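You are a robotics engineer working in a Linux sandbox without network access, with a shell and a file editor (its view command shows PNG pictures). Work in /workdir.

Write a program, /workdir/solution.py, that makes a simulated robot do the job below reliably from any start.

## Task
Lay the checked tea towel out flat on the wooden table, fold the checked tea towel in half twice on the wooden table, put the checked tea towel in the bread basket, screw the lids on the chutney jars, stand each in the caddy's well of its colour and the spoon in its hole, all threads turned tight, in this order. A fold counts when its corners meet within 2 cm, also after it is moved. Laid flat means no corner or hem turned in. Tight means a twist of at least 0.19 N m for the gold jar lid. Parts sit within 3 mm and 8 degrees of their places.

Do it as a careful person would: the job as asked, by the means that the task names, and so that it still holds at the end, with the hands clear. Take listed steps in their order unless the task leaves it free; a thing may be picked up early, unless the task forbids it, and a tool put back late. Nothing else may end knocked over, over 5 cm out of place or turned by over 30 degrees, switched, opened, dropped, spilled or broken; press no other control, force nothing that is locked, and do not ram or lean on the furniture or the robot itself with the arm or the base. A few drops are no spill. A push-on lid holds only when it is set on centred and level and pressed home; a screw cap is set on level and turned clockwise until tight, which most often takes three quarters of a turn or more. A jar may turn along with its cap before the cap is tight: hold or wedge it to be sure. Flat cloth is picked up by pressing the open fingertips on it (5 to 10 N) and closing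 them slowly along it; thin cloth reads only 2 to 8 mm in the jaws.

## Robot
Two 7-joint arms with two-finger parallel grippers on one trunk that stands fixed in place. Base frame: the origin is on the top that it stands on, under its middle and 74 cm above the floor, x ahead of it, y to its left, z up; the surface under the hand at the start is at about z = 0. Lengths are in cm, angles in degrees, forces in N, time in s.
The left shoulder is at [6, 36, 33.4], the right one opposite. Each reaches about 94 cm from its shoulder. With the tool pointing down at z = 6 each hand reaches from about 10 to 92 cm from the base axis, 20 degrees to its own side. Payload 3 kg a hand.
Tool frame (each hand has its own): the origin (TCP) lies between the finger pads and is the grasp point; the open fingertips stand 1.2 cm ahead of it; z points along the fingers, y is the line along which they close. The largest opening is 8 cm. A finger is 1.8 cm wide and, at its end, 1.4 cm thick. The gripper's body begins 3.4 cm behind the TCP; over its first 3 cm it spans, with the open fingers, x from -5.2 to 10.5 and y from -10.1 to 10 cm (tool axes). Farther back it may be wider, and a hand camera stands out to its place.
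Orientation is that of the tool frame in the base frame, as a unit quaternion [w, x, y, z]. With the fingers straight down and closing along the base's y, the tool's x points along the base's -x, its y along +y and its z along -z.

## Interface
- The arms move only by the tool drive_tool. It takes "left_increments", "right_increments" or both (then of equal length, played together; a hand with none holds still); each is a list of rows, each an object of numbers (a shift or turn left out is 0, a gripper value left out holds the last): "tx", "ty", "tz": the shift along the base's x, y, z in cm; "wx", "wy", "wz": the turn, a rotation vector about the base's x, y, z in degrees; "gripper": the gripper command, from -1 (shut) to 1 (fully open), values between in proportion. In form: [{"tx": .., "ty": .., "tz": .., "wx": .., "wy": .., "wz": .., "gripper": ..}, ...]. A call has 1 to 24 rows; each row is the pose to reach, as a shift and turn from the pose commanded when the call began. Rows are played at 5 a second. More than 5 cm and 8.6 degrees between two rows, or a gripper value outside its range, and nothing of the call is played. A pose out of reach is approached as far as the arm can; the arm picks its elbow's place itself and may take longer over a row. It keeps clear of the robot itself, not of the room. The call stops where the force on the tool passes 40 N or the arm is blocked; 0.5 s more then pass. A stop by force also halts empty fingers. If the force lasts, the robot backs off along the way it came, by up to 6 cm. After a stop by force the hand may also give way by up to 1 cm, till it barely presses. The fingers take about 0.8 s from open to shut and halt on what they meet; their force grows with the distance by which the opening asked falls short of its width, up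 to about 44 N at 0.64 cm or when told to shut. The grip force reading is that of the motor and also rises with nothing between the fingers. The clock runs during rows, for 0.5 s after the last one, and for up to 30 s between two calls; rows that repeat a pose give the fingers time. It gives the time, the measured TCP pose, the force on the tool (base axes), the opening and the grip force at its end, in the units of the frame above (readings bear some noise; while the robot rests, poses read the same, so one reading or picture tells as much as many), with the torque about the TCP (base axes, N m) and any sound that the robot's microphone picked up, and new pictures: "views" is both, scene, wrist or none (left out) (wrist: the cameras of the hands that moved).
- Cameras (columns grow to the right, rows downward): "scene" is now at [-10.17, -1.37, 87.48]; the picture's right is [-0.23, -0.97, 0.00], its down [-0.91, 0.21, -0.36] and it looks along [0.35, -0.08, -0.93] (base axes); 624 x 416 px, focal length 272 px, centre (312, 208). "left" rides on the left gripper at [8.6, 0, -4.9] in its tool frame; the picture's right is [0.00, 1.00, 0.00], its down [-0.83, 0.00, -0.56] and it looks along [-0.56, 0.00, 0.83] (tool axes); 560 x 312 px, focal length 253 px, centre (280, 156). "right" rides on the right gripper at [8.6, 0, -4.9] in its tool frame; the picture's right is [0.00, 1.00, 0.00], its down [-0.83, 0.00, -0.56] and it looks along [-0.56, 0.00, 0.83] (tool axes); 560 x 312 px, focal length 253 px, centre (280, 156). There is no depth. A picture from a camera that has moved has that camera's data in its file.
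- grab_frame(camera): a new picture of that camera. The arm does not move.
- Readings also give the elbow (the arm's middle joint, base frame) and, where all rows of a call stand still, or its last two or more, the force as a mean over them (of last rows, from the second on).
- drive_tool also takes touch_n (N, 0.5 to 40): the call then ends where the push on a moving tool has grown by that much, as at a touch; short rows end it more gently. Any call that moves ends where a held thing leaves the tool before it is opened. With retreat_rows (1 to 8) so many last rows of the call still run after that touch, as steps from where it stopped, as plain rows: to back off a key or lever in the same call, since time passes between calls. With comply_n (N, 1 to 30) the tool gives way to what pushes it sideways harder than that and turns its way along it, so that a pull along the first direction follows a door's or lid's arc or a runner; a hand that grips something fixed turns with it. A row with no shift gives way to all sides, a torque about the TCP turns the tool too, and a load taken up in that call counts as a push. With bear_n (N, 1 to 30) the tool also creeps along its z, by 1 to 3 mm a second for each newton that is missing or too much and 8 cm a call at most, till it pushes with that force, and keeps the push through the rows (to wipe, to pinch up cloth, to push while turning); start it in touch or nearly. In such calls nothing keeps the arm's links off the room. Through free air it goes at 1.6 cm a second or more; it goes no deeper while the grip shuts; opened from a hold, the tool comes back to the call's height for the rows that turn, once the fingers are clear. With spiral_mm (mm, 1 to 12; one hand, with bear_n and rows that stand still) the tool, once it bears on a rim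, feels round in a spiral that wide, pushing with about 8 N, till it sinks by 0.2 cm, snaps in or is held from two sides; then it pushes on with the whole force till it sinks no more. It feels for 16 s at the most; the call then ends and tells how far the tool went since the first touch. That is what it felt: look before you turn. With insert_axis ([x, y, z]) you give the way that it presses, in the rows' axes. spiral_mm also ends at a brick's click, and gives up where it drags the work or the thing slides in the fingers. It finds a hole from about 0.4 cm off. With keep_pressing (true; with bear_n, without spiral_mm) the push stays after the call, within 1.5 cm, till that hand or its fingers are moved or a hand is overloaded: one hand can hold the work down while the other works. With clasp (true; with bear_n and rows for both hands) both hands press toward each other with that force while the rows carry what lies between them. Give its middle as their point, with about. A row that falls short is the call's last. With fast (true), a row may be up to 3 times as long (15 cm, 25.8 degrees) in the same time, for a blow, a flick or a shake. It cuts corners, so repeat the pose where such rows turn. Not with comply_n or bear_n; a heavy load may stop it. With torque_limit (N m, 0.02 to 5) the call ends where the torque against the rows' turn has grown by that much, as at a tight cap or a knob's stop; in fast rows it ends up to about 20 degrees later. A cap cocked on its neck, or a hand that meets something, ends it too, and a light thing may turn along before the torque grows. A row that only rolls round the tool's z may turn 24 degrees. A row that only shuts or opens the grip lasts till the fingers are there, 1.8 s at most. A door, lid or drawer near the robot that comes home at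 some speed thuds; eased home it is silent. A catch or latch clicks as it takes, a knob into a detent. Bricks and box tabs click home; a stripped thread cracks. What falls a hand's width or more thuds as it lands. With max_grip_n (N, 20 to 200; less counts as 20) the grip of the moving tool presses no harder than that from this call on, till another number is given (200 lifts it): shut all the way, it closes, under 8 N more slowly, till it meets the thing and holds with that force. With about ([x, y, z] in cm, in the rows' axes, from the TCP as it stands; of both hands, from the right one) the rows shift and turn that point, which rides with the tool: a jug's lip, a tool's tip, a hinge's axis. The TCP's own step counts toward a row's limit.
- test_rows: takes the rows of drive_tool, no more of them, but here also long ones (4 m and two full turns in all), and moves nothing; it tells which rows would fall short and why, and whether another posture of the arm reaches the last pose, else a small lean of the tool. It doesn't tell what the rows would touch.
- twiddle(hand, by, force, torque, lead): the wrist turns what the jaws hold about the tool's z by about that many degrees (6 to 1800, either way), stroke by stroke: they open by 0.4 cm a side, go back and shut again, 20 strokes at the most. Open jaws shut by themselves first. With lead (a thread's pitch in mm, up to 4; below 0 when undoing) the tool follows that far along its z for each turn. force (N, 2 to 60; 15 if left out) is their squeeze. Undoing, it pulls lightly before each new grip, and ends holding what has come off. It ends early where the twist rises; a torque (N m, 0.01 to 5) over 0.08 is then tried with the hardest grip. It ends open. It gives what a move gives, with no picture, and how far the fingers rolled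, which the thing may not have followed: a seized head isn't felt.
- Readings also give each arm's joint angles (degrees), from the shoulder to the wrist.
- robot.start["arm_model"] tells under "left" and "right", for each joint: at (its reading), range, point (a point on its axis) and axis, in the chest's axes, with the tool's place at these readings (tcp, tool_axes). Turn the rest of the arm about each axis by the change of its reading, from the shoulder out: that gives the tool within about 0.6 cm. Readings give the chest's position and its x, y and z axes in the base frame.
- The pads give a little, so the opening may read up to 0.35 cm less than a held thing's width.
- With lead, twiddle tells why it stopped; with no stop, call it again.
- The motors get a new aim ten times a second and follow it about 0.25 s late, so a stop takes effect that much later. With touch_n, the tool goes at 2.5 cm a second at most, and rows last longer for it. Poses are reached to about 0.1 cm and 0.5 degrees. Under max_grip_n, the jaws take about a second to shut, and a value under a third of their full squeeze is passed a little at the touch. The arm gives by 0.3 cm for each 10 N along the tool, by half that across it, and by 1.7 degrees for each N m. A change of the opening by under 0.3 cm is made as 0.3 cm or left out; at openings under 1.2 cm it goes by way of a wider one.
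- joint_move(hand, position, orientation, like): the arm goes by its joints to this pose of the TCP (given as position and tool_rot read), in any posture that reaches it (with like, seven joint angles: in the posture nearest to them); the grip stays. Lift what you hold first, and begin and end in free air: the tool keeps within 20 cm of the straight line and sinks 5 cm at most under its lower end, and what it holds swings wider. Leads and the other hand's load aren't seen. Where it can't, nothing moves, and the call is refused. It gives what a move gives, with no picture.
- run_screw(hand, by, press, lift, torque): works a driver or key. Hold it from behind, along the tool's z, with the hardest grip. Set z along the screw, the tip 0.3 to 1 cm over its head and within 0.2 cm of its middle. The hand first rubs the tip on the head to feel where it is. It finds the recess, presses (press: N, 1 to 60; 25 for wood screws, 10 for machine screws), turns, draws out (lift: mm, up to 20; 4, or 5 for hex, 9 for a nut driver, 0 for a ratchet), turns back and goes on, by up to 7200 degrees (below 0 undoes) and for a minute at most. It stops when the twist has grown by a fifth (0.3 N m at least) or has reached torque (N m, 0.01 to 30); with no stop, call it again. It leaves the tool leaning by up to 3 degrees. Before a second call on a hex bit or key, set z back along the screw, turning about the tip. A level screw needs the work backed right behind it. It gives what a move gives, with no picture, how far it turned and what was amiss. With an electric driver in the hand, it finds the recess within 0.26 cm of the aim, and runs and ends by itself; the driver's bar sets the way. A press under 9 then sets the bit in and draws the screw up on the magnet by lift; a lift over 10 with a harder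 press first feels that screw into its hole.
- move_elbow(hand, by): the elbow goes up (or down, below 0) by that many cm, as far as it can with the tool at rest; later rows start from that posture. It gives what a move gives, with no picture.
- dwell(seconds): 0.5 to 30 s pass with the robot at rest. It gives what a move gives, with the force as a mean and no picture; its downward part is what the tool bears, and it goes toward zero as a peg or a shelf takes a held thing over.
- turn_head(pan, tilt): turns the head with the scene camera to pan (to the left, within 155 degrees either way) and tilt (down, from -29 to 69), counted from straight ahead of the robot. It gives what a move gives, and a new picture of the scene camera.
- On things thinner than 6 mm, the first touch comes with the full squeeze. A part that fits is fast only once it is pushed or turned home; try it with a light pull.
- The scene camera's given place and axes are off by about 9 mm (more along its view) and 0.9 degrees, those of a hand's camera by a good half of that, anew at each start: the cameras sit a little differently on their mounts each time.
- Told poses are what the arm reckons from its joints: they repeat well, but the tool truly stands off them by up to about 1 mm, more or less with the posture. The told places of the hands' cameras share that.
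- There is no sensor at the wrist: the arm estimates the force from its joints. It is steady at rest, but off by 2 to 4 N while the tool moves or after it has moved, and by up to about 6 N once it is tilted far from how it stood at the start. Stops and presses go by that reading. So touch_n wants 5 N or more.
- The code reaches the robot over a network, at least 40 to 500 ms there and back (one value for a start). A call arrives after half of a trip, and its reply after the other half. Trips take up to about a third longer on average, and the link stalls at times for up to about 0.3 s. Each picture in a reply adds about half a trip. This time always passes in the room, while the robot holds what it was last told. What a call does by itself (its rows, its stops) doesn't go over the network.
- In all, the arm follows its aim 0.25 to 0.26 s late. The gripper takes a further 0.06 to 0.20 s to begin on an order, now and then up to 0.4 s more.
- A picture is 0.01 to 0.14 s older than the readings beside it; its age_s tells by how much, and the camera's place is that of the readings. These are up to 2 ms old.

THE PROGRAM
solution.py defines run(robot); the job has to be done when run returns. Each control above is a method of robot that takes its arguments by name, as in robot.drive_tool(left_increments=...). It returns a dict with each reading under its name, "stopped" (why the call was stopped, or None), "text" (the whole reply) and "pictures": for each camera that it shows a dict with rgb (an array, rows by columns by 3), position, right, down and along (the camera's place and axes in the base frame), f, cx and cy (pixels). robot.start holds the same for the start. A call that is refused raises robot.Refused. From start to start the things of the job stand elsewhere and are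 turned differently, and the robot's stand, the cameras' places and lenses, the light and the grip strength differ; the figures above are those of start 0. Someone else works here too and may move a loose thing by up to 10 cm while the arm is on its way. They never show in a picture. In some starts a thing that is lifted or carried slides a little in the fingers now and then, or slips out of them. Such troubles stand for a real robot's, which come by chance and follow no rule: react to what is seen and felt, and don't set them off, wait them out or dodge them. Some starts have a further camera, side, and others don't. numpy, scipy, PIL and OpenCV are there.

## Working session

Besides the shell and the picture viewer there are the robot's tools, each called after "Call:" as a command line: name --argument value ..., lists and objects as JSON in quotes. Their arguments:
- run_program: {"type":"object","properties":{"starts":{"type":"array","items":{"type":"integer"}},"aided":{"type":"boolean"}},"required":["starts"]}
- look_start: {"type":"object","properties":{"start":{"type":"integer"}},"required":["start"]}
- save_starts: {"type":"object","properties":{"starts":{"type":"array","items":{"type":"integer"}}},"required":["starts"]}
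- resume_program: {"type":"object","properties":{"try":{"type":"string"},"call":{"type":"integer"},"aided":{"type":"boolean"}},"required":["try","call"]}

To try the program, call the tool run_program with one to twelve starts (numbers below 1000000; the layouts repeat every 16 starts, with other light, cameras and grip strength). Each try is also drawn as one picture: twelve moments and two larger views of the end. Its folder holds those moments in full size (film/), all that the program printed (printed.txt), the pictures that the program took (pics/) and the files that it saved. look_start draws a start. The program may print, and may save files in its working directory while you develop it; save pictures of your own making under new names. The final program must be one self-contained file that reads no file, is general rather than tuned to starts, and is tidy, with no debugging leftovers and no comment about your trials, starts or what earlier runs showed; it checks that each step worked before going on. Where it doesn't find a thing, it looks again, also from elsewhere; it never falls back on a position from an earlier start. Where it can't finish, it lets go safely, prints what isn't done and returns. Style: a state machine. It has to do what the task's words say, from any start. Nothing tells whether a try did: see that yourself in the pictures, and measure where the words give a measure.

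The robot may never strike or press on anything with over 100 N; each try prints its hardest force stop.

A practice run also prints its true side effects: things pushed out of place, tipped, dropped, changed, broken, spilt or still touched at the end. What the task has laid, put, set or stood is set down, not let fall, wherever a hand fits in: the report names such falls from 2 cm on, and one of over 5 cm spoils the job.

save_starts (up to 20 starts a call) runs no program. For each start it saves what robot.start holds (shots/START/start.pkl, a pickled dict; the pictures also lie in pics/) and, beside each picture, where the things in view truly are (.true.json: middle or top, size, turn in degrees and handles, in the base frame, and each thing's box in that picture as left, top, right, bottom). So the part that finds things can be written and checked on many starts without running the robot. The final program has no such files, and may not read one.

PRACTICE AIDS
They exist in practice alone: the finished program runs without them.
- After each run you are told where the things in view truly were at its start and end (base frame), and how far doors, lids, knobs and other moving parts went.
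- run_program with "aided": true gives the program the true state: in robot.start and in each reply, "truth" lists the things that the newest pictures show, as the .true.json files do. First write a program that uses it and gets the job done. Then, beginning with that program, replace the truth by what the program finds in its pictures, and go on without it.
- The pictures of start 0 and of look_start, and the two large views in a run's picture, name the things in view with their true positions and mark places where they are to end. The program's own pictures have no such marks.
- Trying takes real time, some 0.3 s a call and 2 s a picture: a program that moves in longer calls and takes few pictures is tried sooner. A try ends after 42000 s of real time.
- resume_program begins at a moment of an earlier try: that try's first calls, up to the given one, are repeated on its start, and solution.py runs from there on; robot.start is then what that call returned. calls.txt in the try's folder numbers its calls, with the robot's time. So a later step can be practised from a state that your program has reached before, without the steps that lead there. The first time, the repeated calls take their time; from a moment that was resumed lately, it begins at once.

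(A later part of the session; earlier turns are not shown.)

```bash
cd /workdir && ls && ls src dev old && wc -l src/*
```

```text
__pycache__
dev
old
pics
runs
shots
solution.py
src
start0
summ.py
dev:
build.sh
c1.py
cam.py
clib.py
data.py
dbg.py
env.py
f2.py
f3.py
f4.py
flib.py
full.py
j1.py
j2.py
j3.py
kin.py
last.sh
leaf.py
lg.sh
lib0.py
ls.sh
mont.py
montr.py
mv.py
r1.py
r2.py
r3.py
r4.py
r5.py
resume.txt
shelf.py
spy.py
t1.py
t10.py
t11.py
t11lib.py
t12.py
t13.py
t14.py
t15.py
t16.py
t17.py
t18.py
t19.py
t2.py
t20.py
t21.py
t22.py
t22lib.py
t23.py
t24.py
t25.py
t26.py
t27.py
t28.py
t29.py
t3.py
t4.py
t5.py
t6.py
t7.py
t8.py
t9.py
tp.py
v1.py
v2.py
v3.py
v4.py
v5.py
v6.py
variant.txt
x1.py

old:
f_robot_tent.py
g_towel_tent.py

src:
a_base.py
b_view.py
c_parts.py
d_towel.py
e_basket.py
f_robot.py
g_towel.py
h_jars.py
z_main.py
  191 src/a_base.py
   97 src/b_view.py
  202 src/c_parts.py
  152 src/d_towel.py
   36 src/e_basket.py
  161 src/f_robot.py
  471 src/g_towel.py
  396 src/h_jars.py
   38 src/z_main.py
 1744 total
```

```bash
cd /workdir && cat src/g_towel.py
```

```text
# ---------------------------------------------------------------- the towel

CLEAR_AREA = vec(57.0, 29.2)  # the middle of the free part of the table that both hands reach
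HANG_HEIGHT = 53.0
EDGE_INSET, EDGE_OPENING = 3.9, 4.5  # how far inside an edge the inner finger is set, and the jaws' opening
CRUMPLED, FLAT, HALVED, QUARTERED, IN_BASKET = range(5)
SIZE = {FLAT: (WIDTH, LENGTH), HALVED: (WIDTH / 2 + 0.5, LENGTH + 0.3), QUARTERED: (WIDTH / 2 + 0.6, LENGTH / 2 + 0.6)}
LAYERS = {FLAT: 1, HALVED: 2, QUARTERED: 4}
PLACE = {FLAT: vec(58.3, 30.0), HALVED: vec(52.8, 32.2), QUARTERED: vec(51.5, 25.5)}  # where its middle should lie
LEEWAY = {FLAT: vec(0.9, 1.0), HALVED: vec(1.0, 0.7), QUARTERED: vec(3.0, 2.5)}
FLAP = 4.3  # how much cloth a fold takes into the jaws


def abreast(span, stations):
    """Paths for both hands side by side along y, from stations (x, y of the middle, z, tilt toward +x, lean).

    The lean tips the right hand, and with it its camera, over the towel and away from what stands beside it.
    """
    return {"left": [pose((x, y + span / 2), z, -90, 0, tilt) for x, y, z, tilt, _ in stations],
            "right": [pose((x, y - span / 2), z, 90, -lean, -tilt) for x, y, z, tilt, lean in stations]}


def hanging_from(xy, z=HANG_HEIGHT):
    """The left hand's pose for holding the towel up over a place, leaning outward to keep the wrist low."""
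    return pose(xy, z, heading(np.asarray(xy) - SHOULDER["left"]), 50 * z / HANG_HEIGHT)


def across_corner(corner, opening):
    """The grasp that closes across a corner's axis, with both fingers on the cloth."""
    return pose(corner.xy + (opening - 1.2) * toward(corner.inward), 0, corner.inward)


def along_edge(corner, side, offset=2.0):
    """The grasp that gathers an edge next to its corner; `side` is 1 for the corner's left edge, -1 for its right."""
    along, inward = corner.inward + 45 * side, corner.inward - 45 * side
    return pose(corner.xy + offset * toward(along) + (EDGE_INSET - EDGE_OPENING / 2) * toward(inward), 0, along)


class TowelWork:
    """States for the towel. Each one returns the state that follows.

    The towel is hung from one corner to find the opposite one, stretched between these two to bring
    out a third, and spread from a long edge. It is folded by lifting it at the crease to be, so that
    both halves hang alike, and dragging it down onto the table.
    """

    def __init__(self, worker):
        self.worker = worker
        self.stage = CRUMPLED
        self.posts = []  # what stands beside the clear area
        self.towel = None
        self.box = None
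        self.basket = None
        self.laid = False  # whether the towel lies as `lay_flat` left it
        overview = Towel(View(worker.reading["pictures"]["scene"], Lens()), vec(37, -20), 55, last_row=np.inf)
        self.place = overview.centre if overview.found else CLEAR_AREA  # where the towel was last seen

    def undone(self):
        return ["laying the towel flat", "folding the towel once", "folding the towel again",
                "putting the towel in the basket"][self.stage:]

    # ---- looking

    def look(self, hand, xy, height, reach=32.0):
        """The towel as seen from above a place."""
        yaws = [0.0] if norm(xy - CLEAR_AREA) < 1 else heading(xy - SHOULDER[hand]) + vec(0, -40, 40)
        self.worker.travel(hand, [view_pose(xy - height * math.tan(math.radians(27.5 + lean)) * toward(yaw), height, yaw, lean)
                                  for lean in (-18.5, -5, 10) for yaw in yaws], over=14.0)
        return Towel(self.worker.view(hand), xy, reach)

    def find_towel(self):
        """Looks from one place after another till a picture shows all of the towel."""
        self.worker.park("right")
        places = [self.place, CLEAR_AREA, vec(35, 0), vec(28, -22), vec(30, 30)]
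        for _ in range(8):
            xy = places.pop(0)
            with contextlib.suppress(OutOfReach):
                towel = self.look("left", CLEAR_AREA if norm(xy - CLEAR_AREA) < 12 else xy, 47 if xy[1] > 0 else 38)
                if towel.found and towel.area > 60:
                    self.towel, self.place = towel, towel.centre
                    if towel.whole or norm(towel.centre - xy) < 3:
                        return towel
                    places.insert(0, towel.centre)
            places.append(xy)
        raise Setback("the towel is not to be seen")

    def look_at_basket(self):
        """Looks down from one place after another till the basket is seen from above; returns that view."""
        places = [vec(25, -55), vec(30, -75), vec(30, -30), vec(50, -70)]
        places = places if self.basket is None else [self.basket.centre] + places
        while places:
            xy = places.pop(0)
            with contextlib.suppress(OutOfReach):
                view = self.worker.look_down("right", xy, 42, -26.0, over=22.0)
                self.basket = find_basket(view, xy, 22)
                if self.basket is not None:
                    return view
        raise Setback("the basket is not to be seen")

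    def look_close(self, hand):
        """The towel as the hand sees it from over its grasp; it has to lie where it was seen before."""
        here = self.worker.pose(hand)[:2]
        towel = Towel(self.worker.view(hand), here, 16.0)
        if towel.found:
            rim = towel.outline[towel.grid.at(towel.in_sight, towel.outline) > 0.9]
            gaps = np.linalg.norm(rim[::3, None] - self.towel.outline[::3], axis=2).min(axis=1)
            if len(gaps) and np.percentile(gaps, 60) < 1.2:
                return towel
        raise Setback("the towel is no longer where it was")

    def confirm(self, hand, corner):
        """The same corner as the hand's camera sees it from close by."""
        return next((seen for seen in self.look_close(hand).corners() if norm(seen.xy - corner.xy) < 2.0), corner)

    def misfit(self, stage):
        """How far the towel's outline is from the rectangle that it makes at this stage."""
        self.box, stray = self.towel.rectangle()
        return max(stray, *np.abs(vec(self.box.depth, self.box.breadth) - SIZE[stage]))

    def near_edge(self):
        """The two true corners of a long edge that faces the robot, the right one first, or None."""
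        for right, left in itertools.permutations(self.towel.corners(), 2):
            along = heading(left.xy - right.xy)
            turns = (nearest_turn(right.inward - along + 45, 0), nearest_turn(left.inward - along + 135, 0))
            if LENGTH - 3.5 < norm(left.xy - right.xy) < LENGTH + 1 and abs(along - 90) < 30 and max(map(abs, turns)) < 22:
                return right, left
        return None

    # ---- handling

    def placed(self, hand, grasp, leans=(0, -8, -15, -25)):
        """The grasp within the wrist's range and at the least lean that keeps the hand clear, or None."""
        middle = mid_yaw(hand, grasp)
        yaw = np.clip(nearest_turn(grasp[3], middle), middle - YAW_RANGE + 8, middle + YAW_RANGE - 8)
        options = [pose(grasp, 1.3, yaw, lean) for lean in leans if 33 < norm(grasp[:2] - SHOULDER[hand]) < 78]
        return next((p for p in options if min(room_at_back(p), clearance(p, 5.5, self.posts)) > 0.3), None)

    def hover(self, grasps, opening):
        """Brings the hands over their grasps; returns these as the hands can take them."""
        grasps = {hand: self.placed(hand, p) for hand, p in grasps.items()}
        if any(p is None for p in grasps.values()):
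            raise Setback("there is no room for the hand at the towel")
        for hand in sorted(grasps):
            self.worker.travel(hand, at_height(grasps[hand], 13), over=13, opening=opening)
        return grasps

    def pinch_corner(self, hand, corner):
        """Pinches a corner across its axis, a little wider and farther in after each miss."""
        for opening in (5.0, 5.5, 6.0):
            grasp = self.hover({hand: across_corner(corner, opening)}, opening)[hand]
            corner = self.confirm(hand, corner)
            if self.worker.pinch({hand: pose(across_corner(corner, opening), *grasp[2:])}, opening):
                return
        raise Setback("the towel's corner could not be pinched")

    def pinch_edges(self, corners, sides):
        """Pinches the edges on these sides of these corners, given for each hand."""
        grasps = self.hover({hand: along_edge(corners[hand], sides[hand]) for hand in corners}, EDGE_OPENING)
        self.pinch_all({hand: pose(along_edge(self.confirm(hand, corners[hand]), sides[hand]), *grasps[hand][2:])
                        for hand in corners}, EDGE_OPENING)

    def pinch_all(self, grasps, opening):
        """Pinches with these hands at once; a hand that misses tries again, wider."""
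        for extra in (0.0, 0.5, 1.0):
            if self.worker.pinch(grasps, opening + extra):
                return
            grasps = {hand: p for hand, p in grasps.items() if not self.worker.has_cloth(hand)}
        raise Setback("the towel could not be pinched")

    def span(self):
        return norm(self.worker.pose("left")[:2] - self.worker.pose("right")[:2])

    def tauten(self, longest):
        """Draws the left hand away from the right till the cloth pulls; returns how far apart they end."""
        worker = self.worker
        left, right = worker.pose("left"), worker.pose("right")
        if not worker.move(left=pose((left[0], right[1] + longest), *left[2:]), step=0.4, opening=0, touch_n=6):
            worker.move(left=shifted(worker.pose("left"), (0, -1.0)), opening=0)
        worker.check_cloth(*HANDS)
        return self.span()

    def spread(self, span):
        """Drags the towel that hangs from both hands away from the robot, so that its free edge lies smooth."""
        y = 27.5
        paths = abreast(span, [(40, y, 35, 0, 0), (40, y, 29, 0, 0), (57, y, 22, 30, 15)])
        paths["left"] += [pose((60, 44), 19, -90, 0, 25), pose((65, 43), 12, -40, 15), pose((66, 43), 3.5, -40, 15)]
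        paths["right"] += [pose((59, 15), 19, 80, -5, -25), pose((63, 19), 12, 50, 15), pose((64, 20), 3.5, 50, 15)]
        self.worker.carry(**paths)
        self.worker.release(HANDS)
        self.place, self.laid = CLEAR_AREA, False

    def slide(self, xy, shift, layers):
        """Presses the left hand's open fingertips on the towel here and draws it along."""
        worker = self.worker
        press = pose(xy, 0, nearest_turn(heading(shift), mid_yaw("left", xy), 180), 0)
        press[4] = 15 * math.cos(math.radians(press[3]))
        press[2] = contact_height(press, layers) - 0.3
        worker.travel("left", at_height(press, 3), over=12, opening=8.0)
        worker.move(left=press, step=0.3)
        count = min(MAX_ROWS, math.ceil(norm(shift) / 0.7))
        worker.play({"left": [dict(zip(ROW_KEYS, shift * i / count)) for i in range(1, count + 1)]})
        worker.move(left=shifted(worker.pose("left"), -unit(shift), 10))
        self.place = self.place + shift

    def fold_over(self, way, length, breadth, holds, top):
        """Takes the edge from which `way` points into the towel, and lays it on the opposite one.

        `holds` gives for each hand how far left of the middle it takes hold, and its lean at the
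        start and at the end. The lift to the height `top` draws the opposite edge within reach.
        """
        worker, layers = self.worker, LAYERS[self.stage]
        origin = self.box.centre - length / 2 * way

        def at(hand, along, z, done):
            side, *leans = holds[hand]
            xy = origin + along * way + side * left_of(way)
            yaw = nearest_turn(heading(-side * left_of(way)), mid_yaw(hand, xy))
            return pose(xy, z, yaw, np.interp(done, (0, 1), leans))

        def paths(stations):
            return {hand: [at(hand, *station) for station in stations] for hand in HANDS}

        for hand in HANDS:
            worker.travel(hand, at(hand, FLAP - 2.75, 12, 0), over=14, opening=5.5)
        self.look_close("left")
        worker.scoop({hand: at(hand, FLAP, 0, 0) for hand in HANDS}, -way, 5.5, layers)
        if not all(worker.holds(hand, 0.1 if layers == 1 else 0.42, 2.0) for hand in HANDS):
            raise Setback("the pinch did not take all layers")
        self.stage, stage = CRUMPLED, self.stage
        worker.carry(**paths([(FLAP, 8, 0), (2.5, 0.6 * top, 0.5), (2.0, top, 1)]), step=2.5)
        end, way = self.far_edge(origin + (length / 2 + 1.5) * way, way, breadth)
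        origin, radius, low = end - length / 2 * way, length / 2 - FLAP, 2.2 + 2 * PLY * layers
        worker.carry(**paths([(along * radius, FINGERTIP + up * radius, 1) for along, up in ((0.05, 1.17), (0.43, 0.97), (0.81, 0.5))]
                             + [(radius - 0.7, low + 2, 1), (radius, low, 1)]), step=2.0)
        self.wipe_open({hand: at(hand, radius, low, 1) for hand in HANDS}, way, 2 * layers)
        self.stage, self.place = stage + 1, end - length / 4 * way
        return end, way

    def far_edge(self, guess, way, breadth):
        """The middle of the edge that trails on the table, and the direction toward it, from its corners."""
        towels = [Towel(self.worker.view(hand), guess, breadth / 2 + 8, last_row=np.inf) for hand in HANDS]
        corners = sorted((corner for towel in towels if towel.found for corner in towel.corners(0.5)),
                         key=lambda corner: -corner.likeness)
        ends = {}
        for side, corner in itertools.product((-1, 1), corners):
            if (norm(corner.xy - guess - side * breadth / 2 * left_of(way)) < 6
                    and abs(nearest_turn(corner.inward - heading(-way) - 45 * side, 0)) < 15):
                ends.setdefault(side, corner)
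        if len(ends) == 2:
            return (ends[1].xy + ends[-1].xy) / 2, left_of(unit(ends[-1].xy - ends[1].xy))
        for side, corner in ends.items():
            way = -toward(corner.inward - 45 * side)
            return corner.xy - side * breadth / 2 * left_of(way), way
        raise Setback("the edge to fold onto is not to be seen")

    def wipe_open(self, holds, way, layers):
        """Lets go of a folded-over edge; the trailing finger wipes its turned-back hem open and presses it."""
        steps = [(-0.6, 0.7, 1.5), (-1.2, 0.7, 3.5), (-1.6, 0.7, 5.5), (-1.6, 0.6, 7.0), (-1.6, 0.5, 7.0)]
        steps += [(along, 0.12, 6.0 - along) for along in np.linspace(-1, 3.3, 6)]
        steps += [(3.3, up, 2.7) for up in (0, -0.15, -0.3, -0.4, -0.4, 1.0, 3.0)]

        def at(p, along, up, width, roll):
            z = contact_height(p, layers) + up + (width / 2 + 1.4) * math.sin(math.radians(roll))
            return tipped(pose(p[:2] + (along + width / 2 - 1.2 * math.sin(math.radians(roll))) * way, z, *p[3:]), way, roll)

        self.worker.play_grips({hand: [p] + [at(p, *step, min(2.0 * i, 6.0)) for i, step in enumerate(steps, 1)]
                                for hand, p in holds.items()}, [width for _, _, width in steps])
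        self.worker.move(**{hand: shifted(self.worker.pose(hand), -3 * way, 8) for hand in holds})

    def press_corner(self, xy, way):
        """Strokes a corner of the upper layer down with the left hand's shut fingers."""
        press = pose(xy, 0, heading(way) - 90)
        press[2] = contact_height(press, 2)
        self.worker.travel("left", shifted(press, -2.6 * way, 3), over=10, opening=0)
        self.worker.move(left=[shifted(press, -2.4 * way, 0.6), shifted(press, z=0.15)], step=1.0)
        self.worker.move(left=[shifted(press, z=-0.25), shifted(press, z=0.3)], step=0.3)
        self.worker.lift("left", 8)

    # ---- states

    def survey(self):
        """Looks at the towel and picks the step that brings it on from how it lies."""
        towel = self.find_towel()
        if self.stage < HALVED or self.misfit(self.stage) > 2.5:
            flat = self.misfit(FLAT) < 1.0 and towel.evenness(self.box) > 0.75 and len(towel.corners(0.65)) == 4
            self.stage = FLAT if flat else CRUMPLED
        if self.stage != CRUMPLED:
            if (np.abs(self.box.centre - PLACE[self.stage]) > LEEWAY[self.stage]).any():
                return self.bring_back
            return {FLAT: self.fold_once, HALVED: self.fold_again, QUARTERED: self.put_in_basket}[self.stage]
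        if self.laid and self.misfit(FLAT) < 3.5 and self.box.point(self.box.depth / 2, 0)[0] < 72.5:
            return self.smooth
        edge = self.near_edge()
        if edge and not self.laid and all(self.placed(hand, along_edge(corner, side)) is not None
                                          for hand, corner, side in zip(HANDS[::-1], edge, (1, -1))):
            return self.lay_flat
        right, left = towel.near_side()
        if towel.area > 0.45 * WIDTH * LENGTH and left[1] - right[1] > 27 and np.ptp(towel.outline[:, 1]) < LENGTH + 3:
            return self.spread_from_side
        return self.hang_from_corner

    def hang_from_corner(self):
        """Lifts the towel by one corner and trails it down, so that the opposite corner comes to lie at its end."""
        worker, towel = self.worker, self.towel
        tips = [towel.tip(toward(heading(vec(55, 10) - towel.centre) + turn)) for turn in (0, 60, -60, 120, -120, 180)]
        corners = [corner for corner in towel.corners(0.6) + tips if norm(corner.xy - SHOULDER["left"]) > 42
                   and self.placed("left", across_corner(corner, 5.0)) is not None]
        if not corners:
            raise Setback("the towel lies out of reach")
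        self.pinch_corner("left", corners[0])
        start, held = vec(42, -14), worker.pose("left")
        over = np.clip(towel.centre, (34, -24), (49, 36))
        worker.carry(left=[at_height(held, 8), hanging_from((held[:2] + over) / 2, 26), hanging_from(over),
                           hanging_from((41, (over[1] + start[1]) / 2)), hanging_from(start)], step=4.0)
        self.place = CLEAR_AREA
        worker.carry(left=[hanging_from((43, -8), 41), pose((47, 16), 27, -70, 20), pose((54, 51), 14, -90)], step=3.0)
        return self.stretch_diagonal

    def stretch_diagonal(self):
        """Takes the towel's end with the right hand and lays it down from its diagonal, the side corners trailing."""
        worker = self.worker
        self.towel = self.look("right", vec(49, 18), 32)
        if not self.towel.found:
            raise Setback("the towel's end is not to be seen")
        self.pinch_corner("right", self.towel.tip(vec(0, -1)))
        worker.carry(**abreast(32, [(48, 29, 18, 0, 0), (47, 24, 31, 0, 0)]))
        span = self.tauten(45)
        y = 8.0 + span / 2
        worker.carry(**abreast(span, [(56, y, 31, 25, 15), (71, y, 31, 55, 15)]), step=4.0)
        paths = abreast(span, [(71, y, 25, 55, 20), (65, y, 21, 40, 20), (55, y, 12, 15, 15), (45, y, 4.5, 0, 5)])
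        paths["left"].append(pose((41, 47), 3, -90))
        paths["right"].append(pose((40, 7), 3, 90))
        worker.carry(**paths, step=2.5)
        worker.release(["left"])
        return self.spread_from_edge

    def spread_from_edge(self):
        """Takes the other end of the long edge that the right hand holds, and spreads the towel from that edge."""
        worker = self.worker
        self.towel = towel = self.look("left", CLEAR_AREA, 47)
        held = worker.pose("right")[:2]
        corners = [corner for corner in towel.corners() if 31.5 < norm(corner.xy - held) < 40
                   and corner.xy[0] > held[0] + 8] if towel.found else []
        if not corners:
            worker.release(["right"])
            return self.survey
        side = math.copysign(1, nearest_turn(heading(held - corners[0].xy) - corners[0].inward, 0))
        self.pinch_edges({"left": corners[0]}, {"left": side})
        worker.carry(left=[at_height(worker.pose("left"), 8)], right=[pose((44, 10), 10, 90)])
        worker.carry(**abreast(29, [(48, 25, 22, 0, 0), (44, 25, 35, 0, 0)]))
        self.spread(self.tauten(32))
        return self.survey

    def spread_from_side(self):
        """Takes a mostly open towel by the ends of its near side and spreads it anew, the other side up."""
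        right, left = self.towel.near_side()
        along = heading(left - right)
        self.pinch_edges({"right": Corner(right + toward(along), along - 45, 0),
                          "left": Corner(left - toward(along), along - 135, 0)}, {"right": 1, "left": -1})
        span = self.span() - 1.5
        self.worker.carry(**abreast(span, [(47, 27.5, 18, 0, 0), (44, 27.5, 35, 0, 0)]))
        self.spread(span)
        return self.survey

    def lay_flat(self):
        """Takes the clean near edge by both ends and lays the towel down toward the robot."""
        worker = self.worker
        self.pinch_edges(dict(zip(("right", "left"), self.near_edge())), {"right": 1, "left": -1})
        span, y = LENGTH - 4.2, CLEAR_AREA[1]
        worker.carry(**abreast(min(span, self.span()), [(47, y, 18, 0, 0), (52, y, 33, 15, 15)]), step=4.0)
        worker.carry(**abreast(span, [(72, y, 33, 55, 15)]), step=4.0)
        worker.carry(**abreast(span, [(72, y, 29, 55, 15), (67, y, 26, 45, 15), (57, y, 16.5, 20, 10),
                                      (46, y, 5, 0, 0), (42, y, 1.75, 0, 0)]), step=2.5)
        worker.play({hand: [{"tx": -w / 2, "gripper": gripper_value(w)} for w in (0, 1.25, 2.5, 2.5)] for hand in HANDS})
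        worker.release(HANDS, 2.5)
        self.laid = True
        return self.survey

    def smooth(self):
        """Slides the towel by its far edge, which draws out what is tucked under at the near one."""
        self.slide(self.box.point(self.box.depth / 2 - 2.2, 0), 3.5 * self.box.ahead, 1)
        return self.survey

    def bring_back(self):
        """Slides the towel by its leading side to where the hands can work on it."""
        box = self.box
        shift = PLACE[self.stage] - box.centre
        room = vec(box.depth / 2 - 3.5, box.breadth / 2 - 3.5) / (np.abs([unit(shift) @ box.ahead, unit(shift) @ box.left]) + 1e-6)
        self.slide(box.centre + room.min() * unit(shift), shift, LAYERS[self.stage])
        return self.survey

    def fold_once(self):
        """Lays the near edge on the far one."""
        holds = {"left": (LENGTH / 2 - 1.3, 0, 0), "right": (2.3 - LENGTH / 2, 8, -15)}
        end, way = self.fold_over(self.box.ahead, WIDTH, LENGTH, holds, 18.5)
        self.worker.park("right")
        self.press_corner(end - 1.0 * way + (1.0 - LENGTH / 2) * left_of(way), way)
        return self.survey

    def fold_again(self):
        """Lays the strip's right end on its left one. The hands lean apart to keep the wrists clear of each other."""
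        self.worker.move(left=[pose((58, 36), 30, -90), pose((58, 34), 20, self.box.yaw - 180, 22)])
        self.fold_over(self.box.left, LENGTH, self.box.depth, {"left": (-6.4, 22, 22), "right": (6.2, 14, 14)}, 26.5)
        return self.survey

    def put_in_basket(self):
        """Takes the towel by its last crease, hangs it beside the basket and trails it in over the rim."""
        worker, box, opening = self.worker, self.box, 4.4
        worker.park("left")
        self.look_at_basket()
        pin = pose(box.point(0, 2.7 - box.breadth / 2), 0, box.yaw + 180)
        worker.travel("right", shifted(pin, -opening / 2 * box.left, 13), over=14, opening=opening)
        self.look_close("right")
        worker.scoop({"right": pin}, -box.left, opening, 4)
        if not worker.holds("right", 0.27, 1.5):
            raise Setback("the pinch did not take all layers")
        worker.carry(right=[shifted(pin, 1.5 * box.left, 12), pose(pin[:2] + (-4, 3), 25, 170)], step=2.5)
        outlook = pose(self.basket.point(17, 5), 30, self.basket.yaw - 90, 0, -35)
        worker.carry(right=[pose((42, 8), 27, 110), pose((37, -10), 27, 50, 0, -20), pose((36, -42), 27, -20, 0, -35), outlook])
        self.basket = find_basket(worker.view("right"), self.basket.centre, 13) or self.basket
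        path = self.way_into_basket()
        worker.carry(right=path[:2])
        worker.carry(right=path[2:], step=2.0)
        worker.grip("right", 2.5)
        away = shifted(path[-1], 1.5 * self.basket.ahead, 2.5)
        worker.move(right=[away, at_height(away, 20)])
        return self.check_basket

    def way_into_basket(self):
        """The first pose is over the basket. Where the hand has to lean, it stays aside by as much as that skews the towel."""
        stations = [(0, 27, 45, 1), (-14, 27, 45, 1), (-14, 20.5, 45, 1), (-9, 19.5, 45, 1), (-3, 15, 45, 0.5),
                    (4.5, 8.5, 42, 0), (9.6, 6.0, 40, 0)]
        for lean in (0, 8, 15, 22):
            path = [pose(self.basket.point(ahead, -min(z, 20) * math.sin(math.radians(share * lean))), z,
                         self.basket.yaw - 90, -share * lean, -tilt) for ahead, z, tilt, share in stations]
            if self.worker.reaches("right", path):
                return path
        raise OutOfReach("the basket is out of reach")

    def check_basket(self):
        towel = Towel(self.look_at_basket(), self.basket.centre, z=BASKET_FLOOR + 1.0)
        if towel.found:
            self.place = towel.centre
            local = (towel.outline - self.basket.centre) @ np.array([self.basket.ahead, self.basket.left]).T
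            if (np.abs(local) < (BASKET_LENGTH / 2, BASKET_WIDTH / 2)).all():
                self.stage = IN_BASKET
                return None
        raise Setback("the towel does not lie inside the basket")

    def recover(self):
        """Lays down what the hands still hold, and gets them clear."""
        worker = self.worker
        holding = [hand for hand in HANDS if worker.has_cloth(hand) and worker.pose(hand)[2] > 6]
        for hand in HANDS:
            if hand not in holding:
                worker.release([hand])
                worker.park(hand)
        if holding == ["right"] and self.stage == QUARTERED:
            here = worker.pose("right")
            way = [pose((36, -42), 27, -20), pose((37, -10), 27, 50), pose((42, 8), 27, 85), pose((66, 24), 22, 90)]
            worker.move(right=[at_height(here, max(here[2], 24))] + [p for p in way if p[1] > min(here[1], 23)], step=3.0)
            worker.move(right=[pose((66, 24), 18.5, 90), pose((58, 24), 15, 90), pose((48, 24), 3.5, 90)], step=2.0)
        elif holding:
            high = float(np.clip(max(worker.pose(hand)[2] for hand in holding), 12, 35))
            paths = abreast(float(np.clip(self.span(), 20, 28)), [(46, 27, high, 0, 0), (53, 27, 3.5, 0, 0)])
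            worker.move(**{hand: paths[hand] for hand in holding}, step=3.0)
        if holding:
            self.place = CLEAR_AREA
            worker.release(holding)
```

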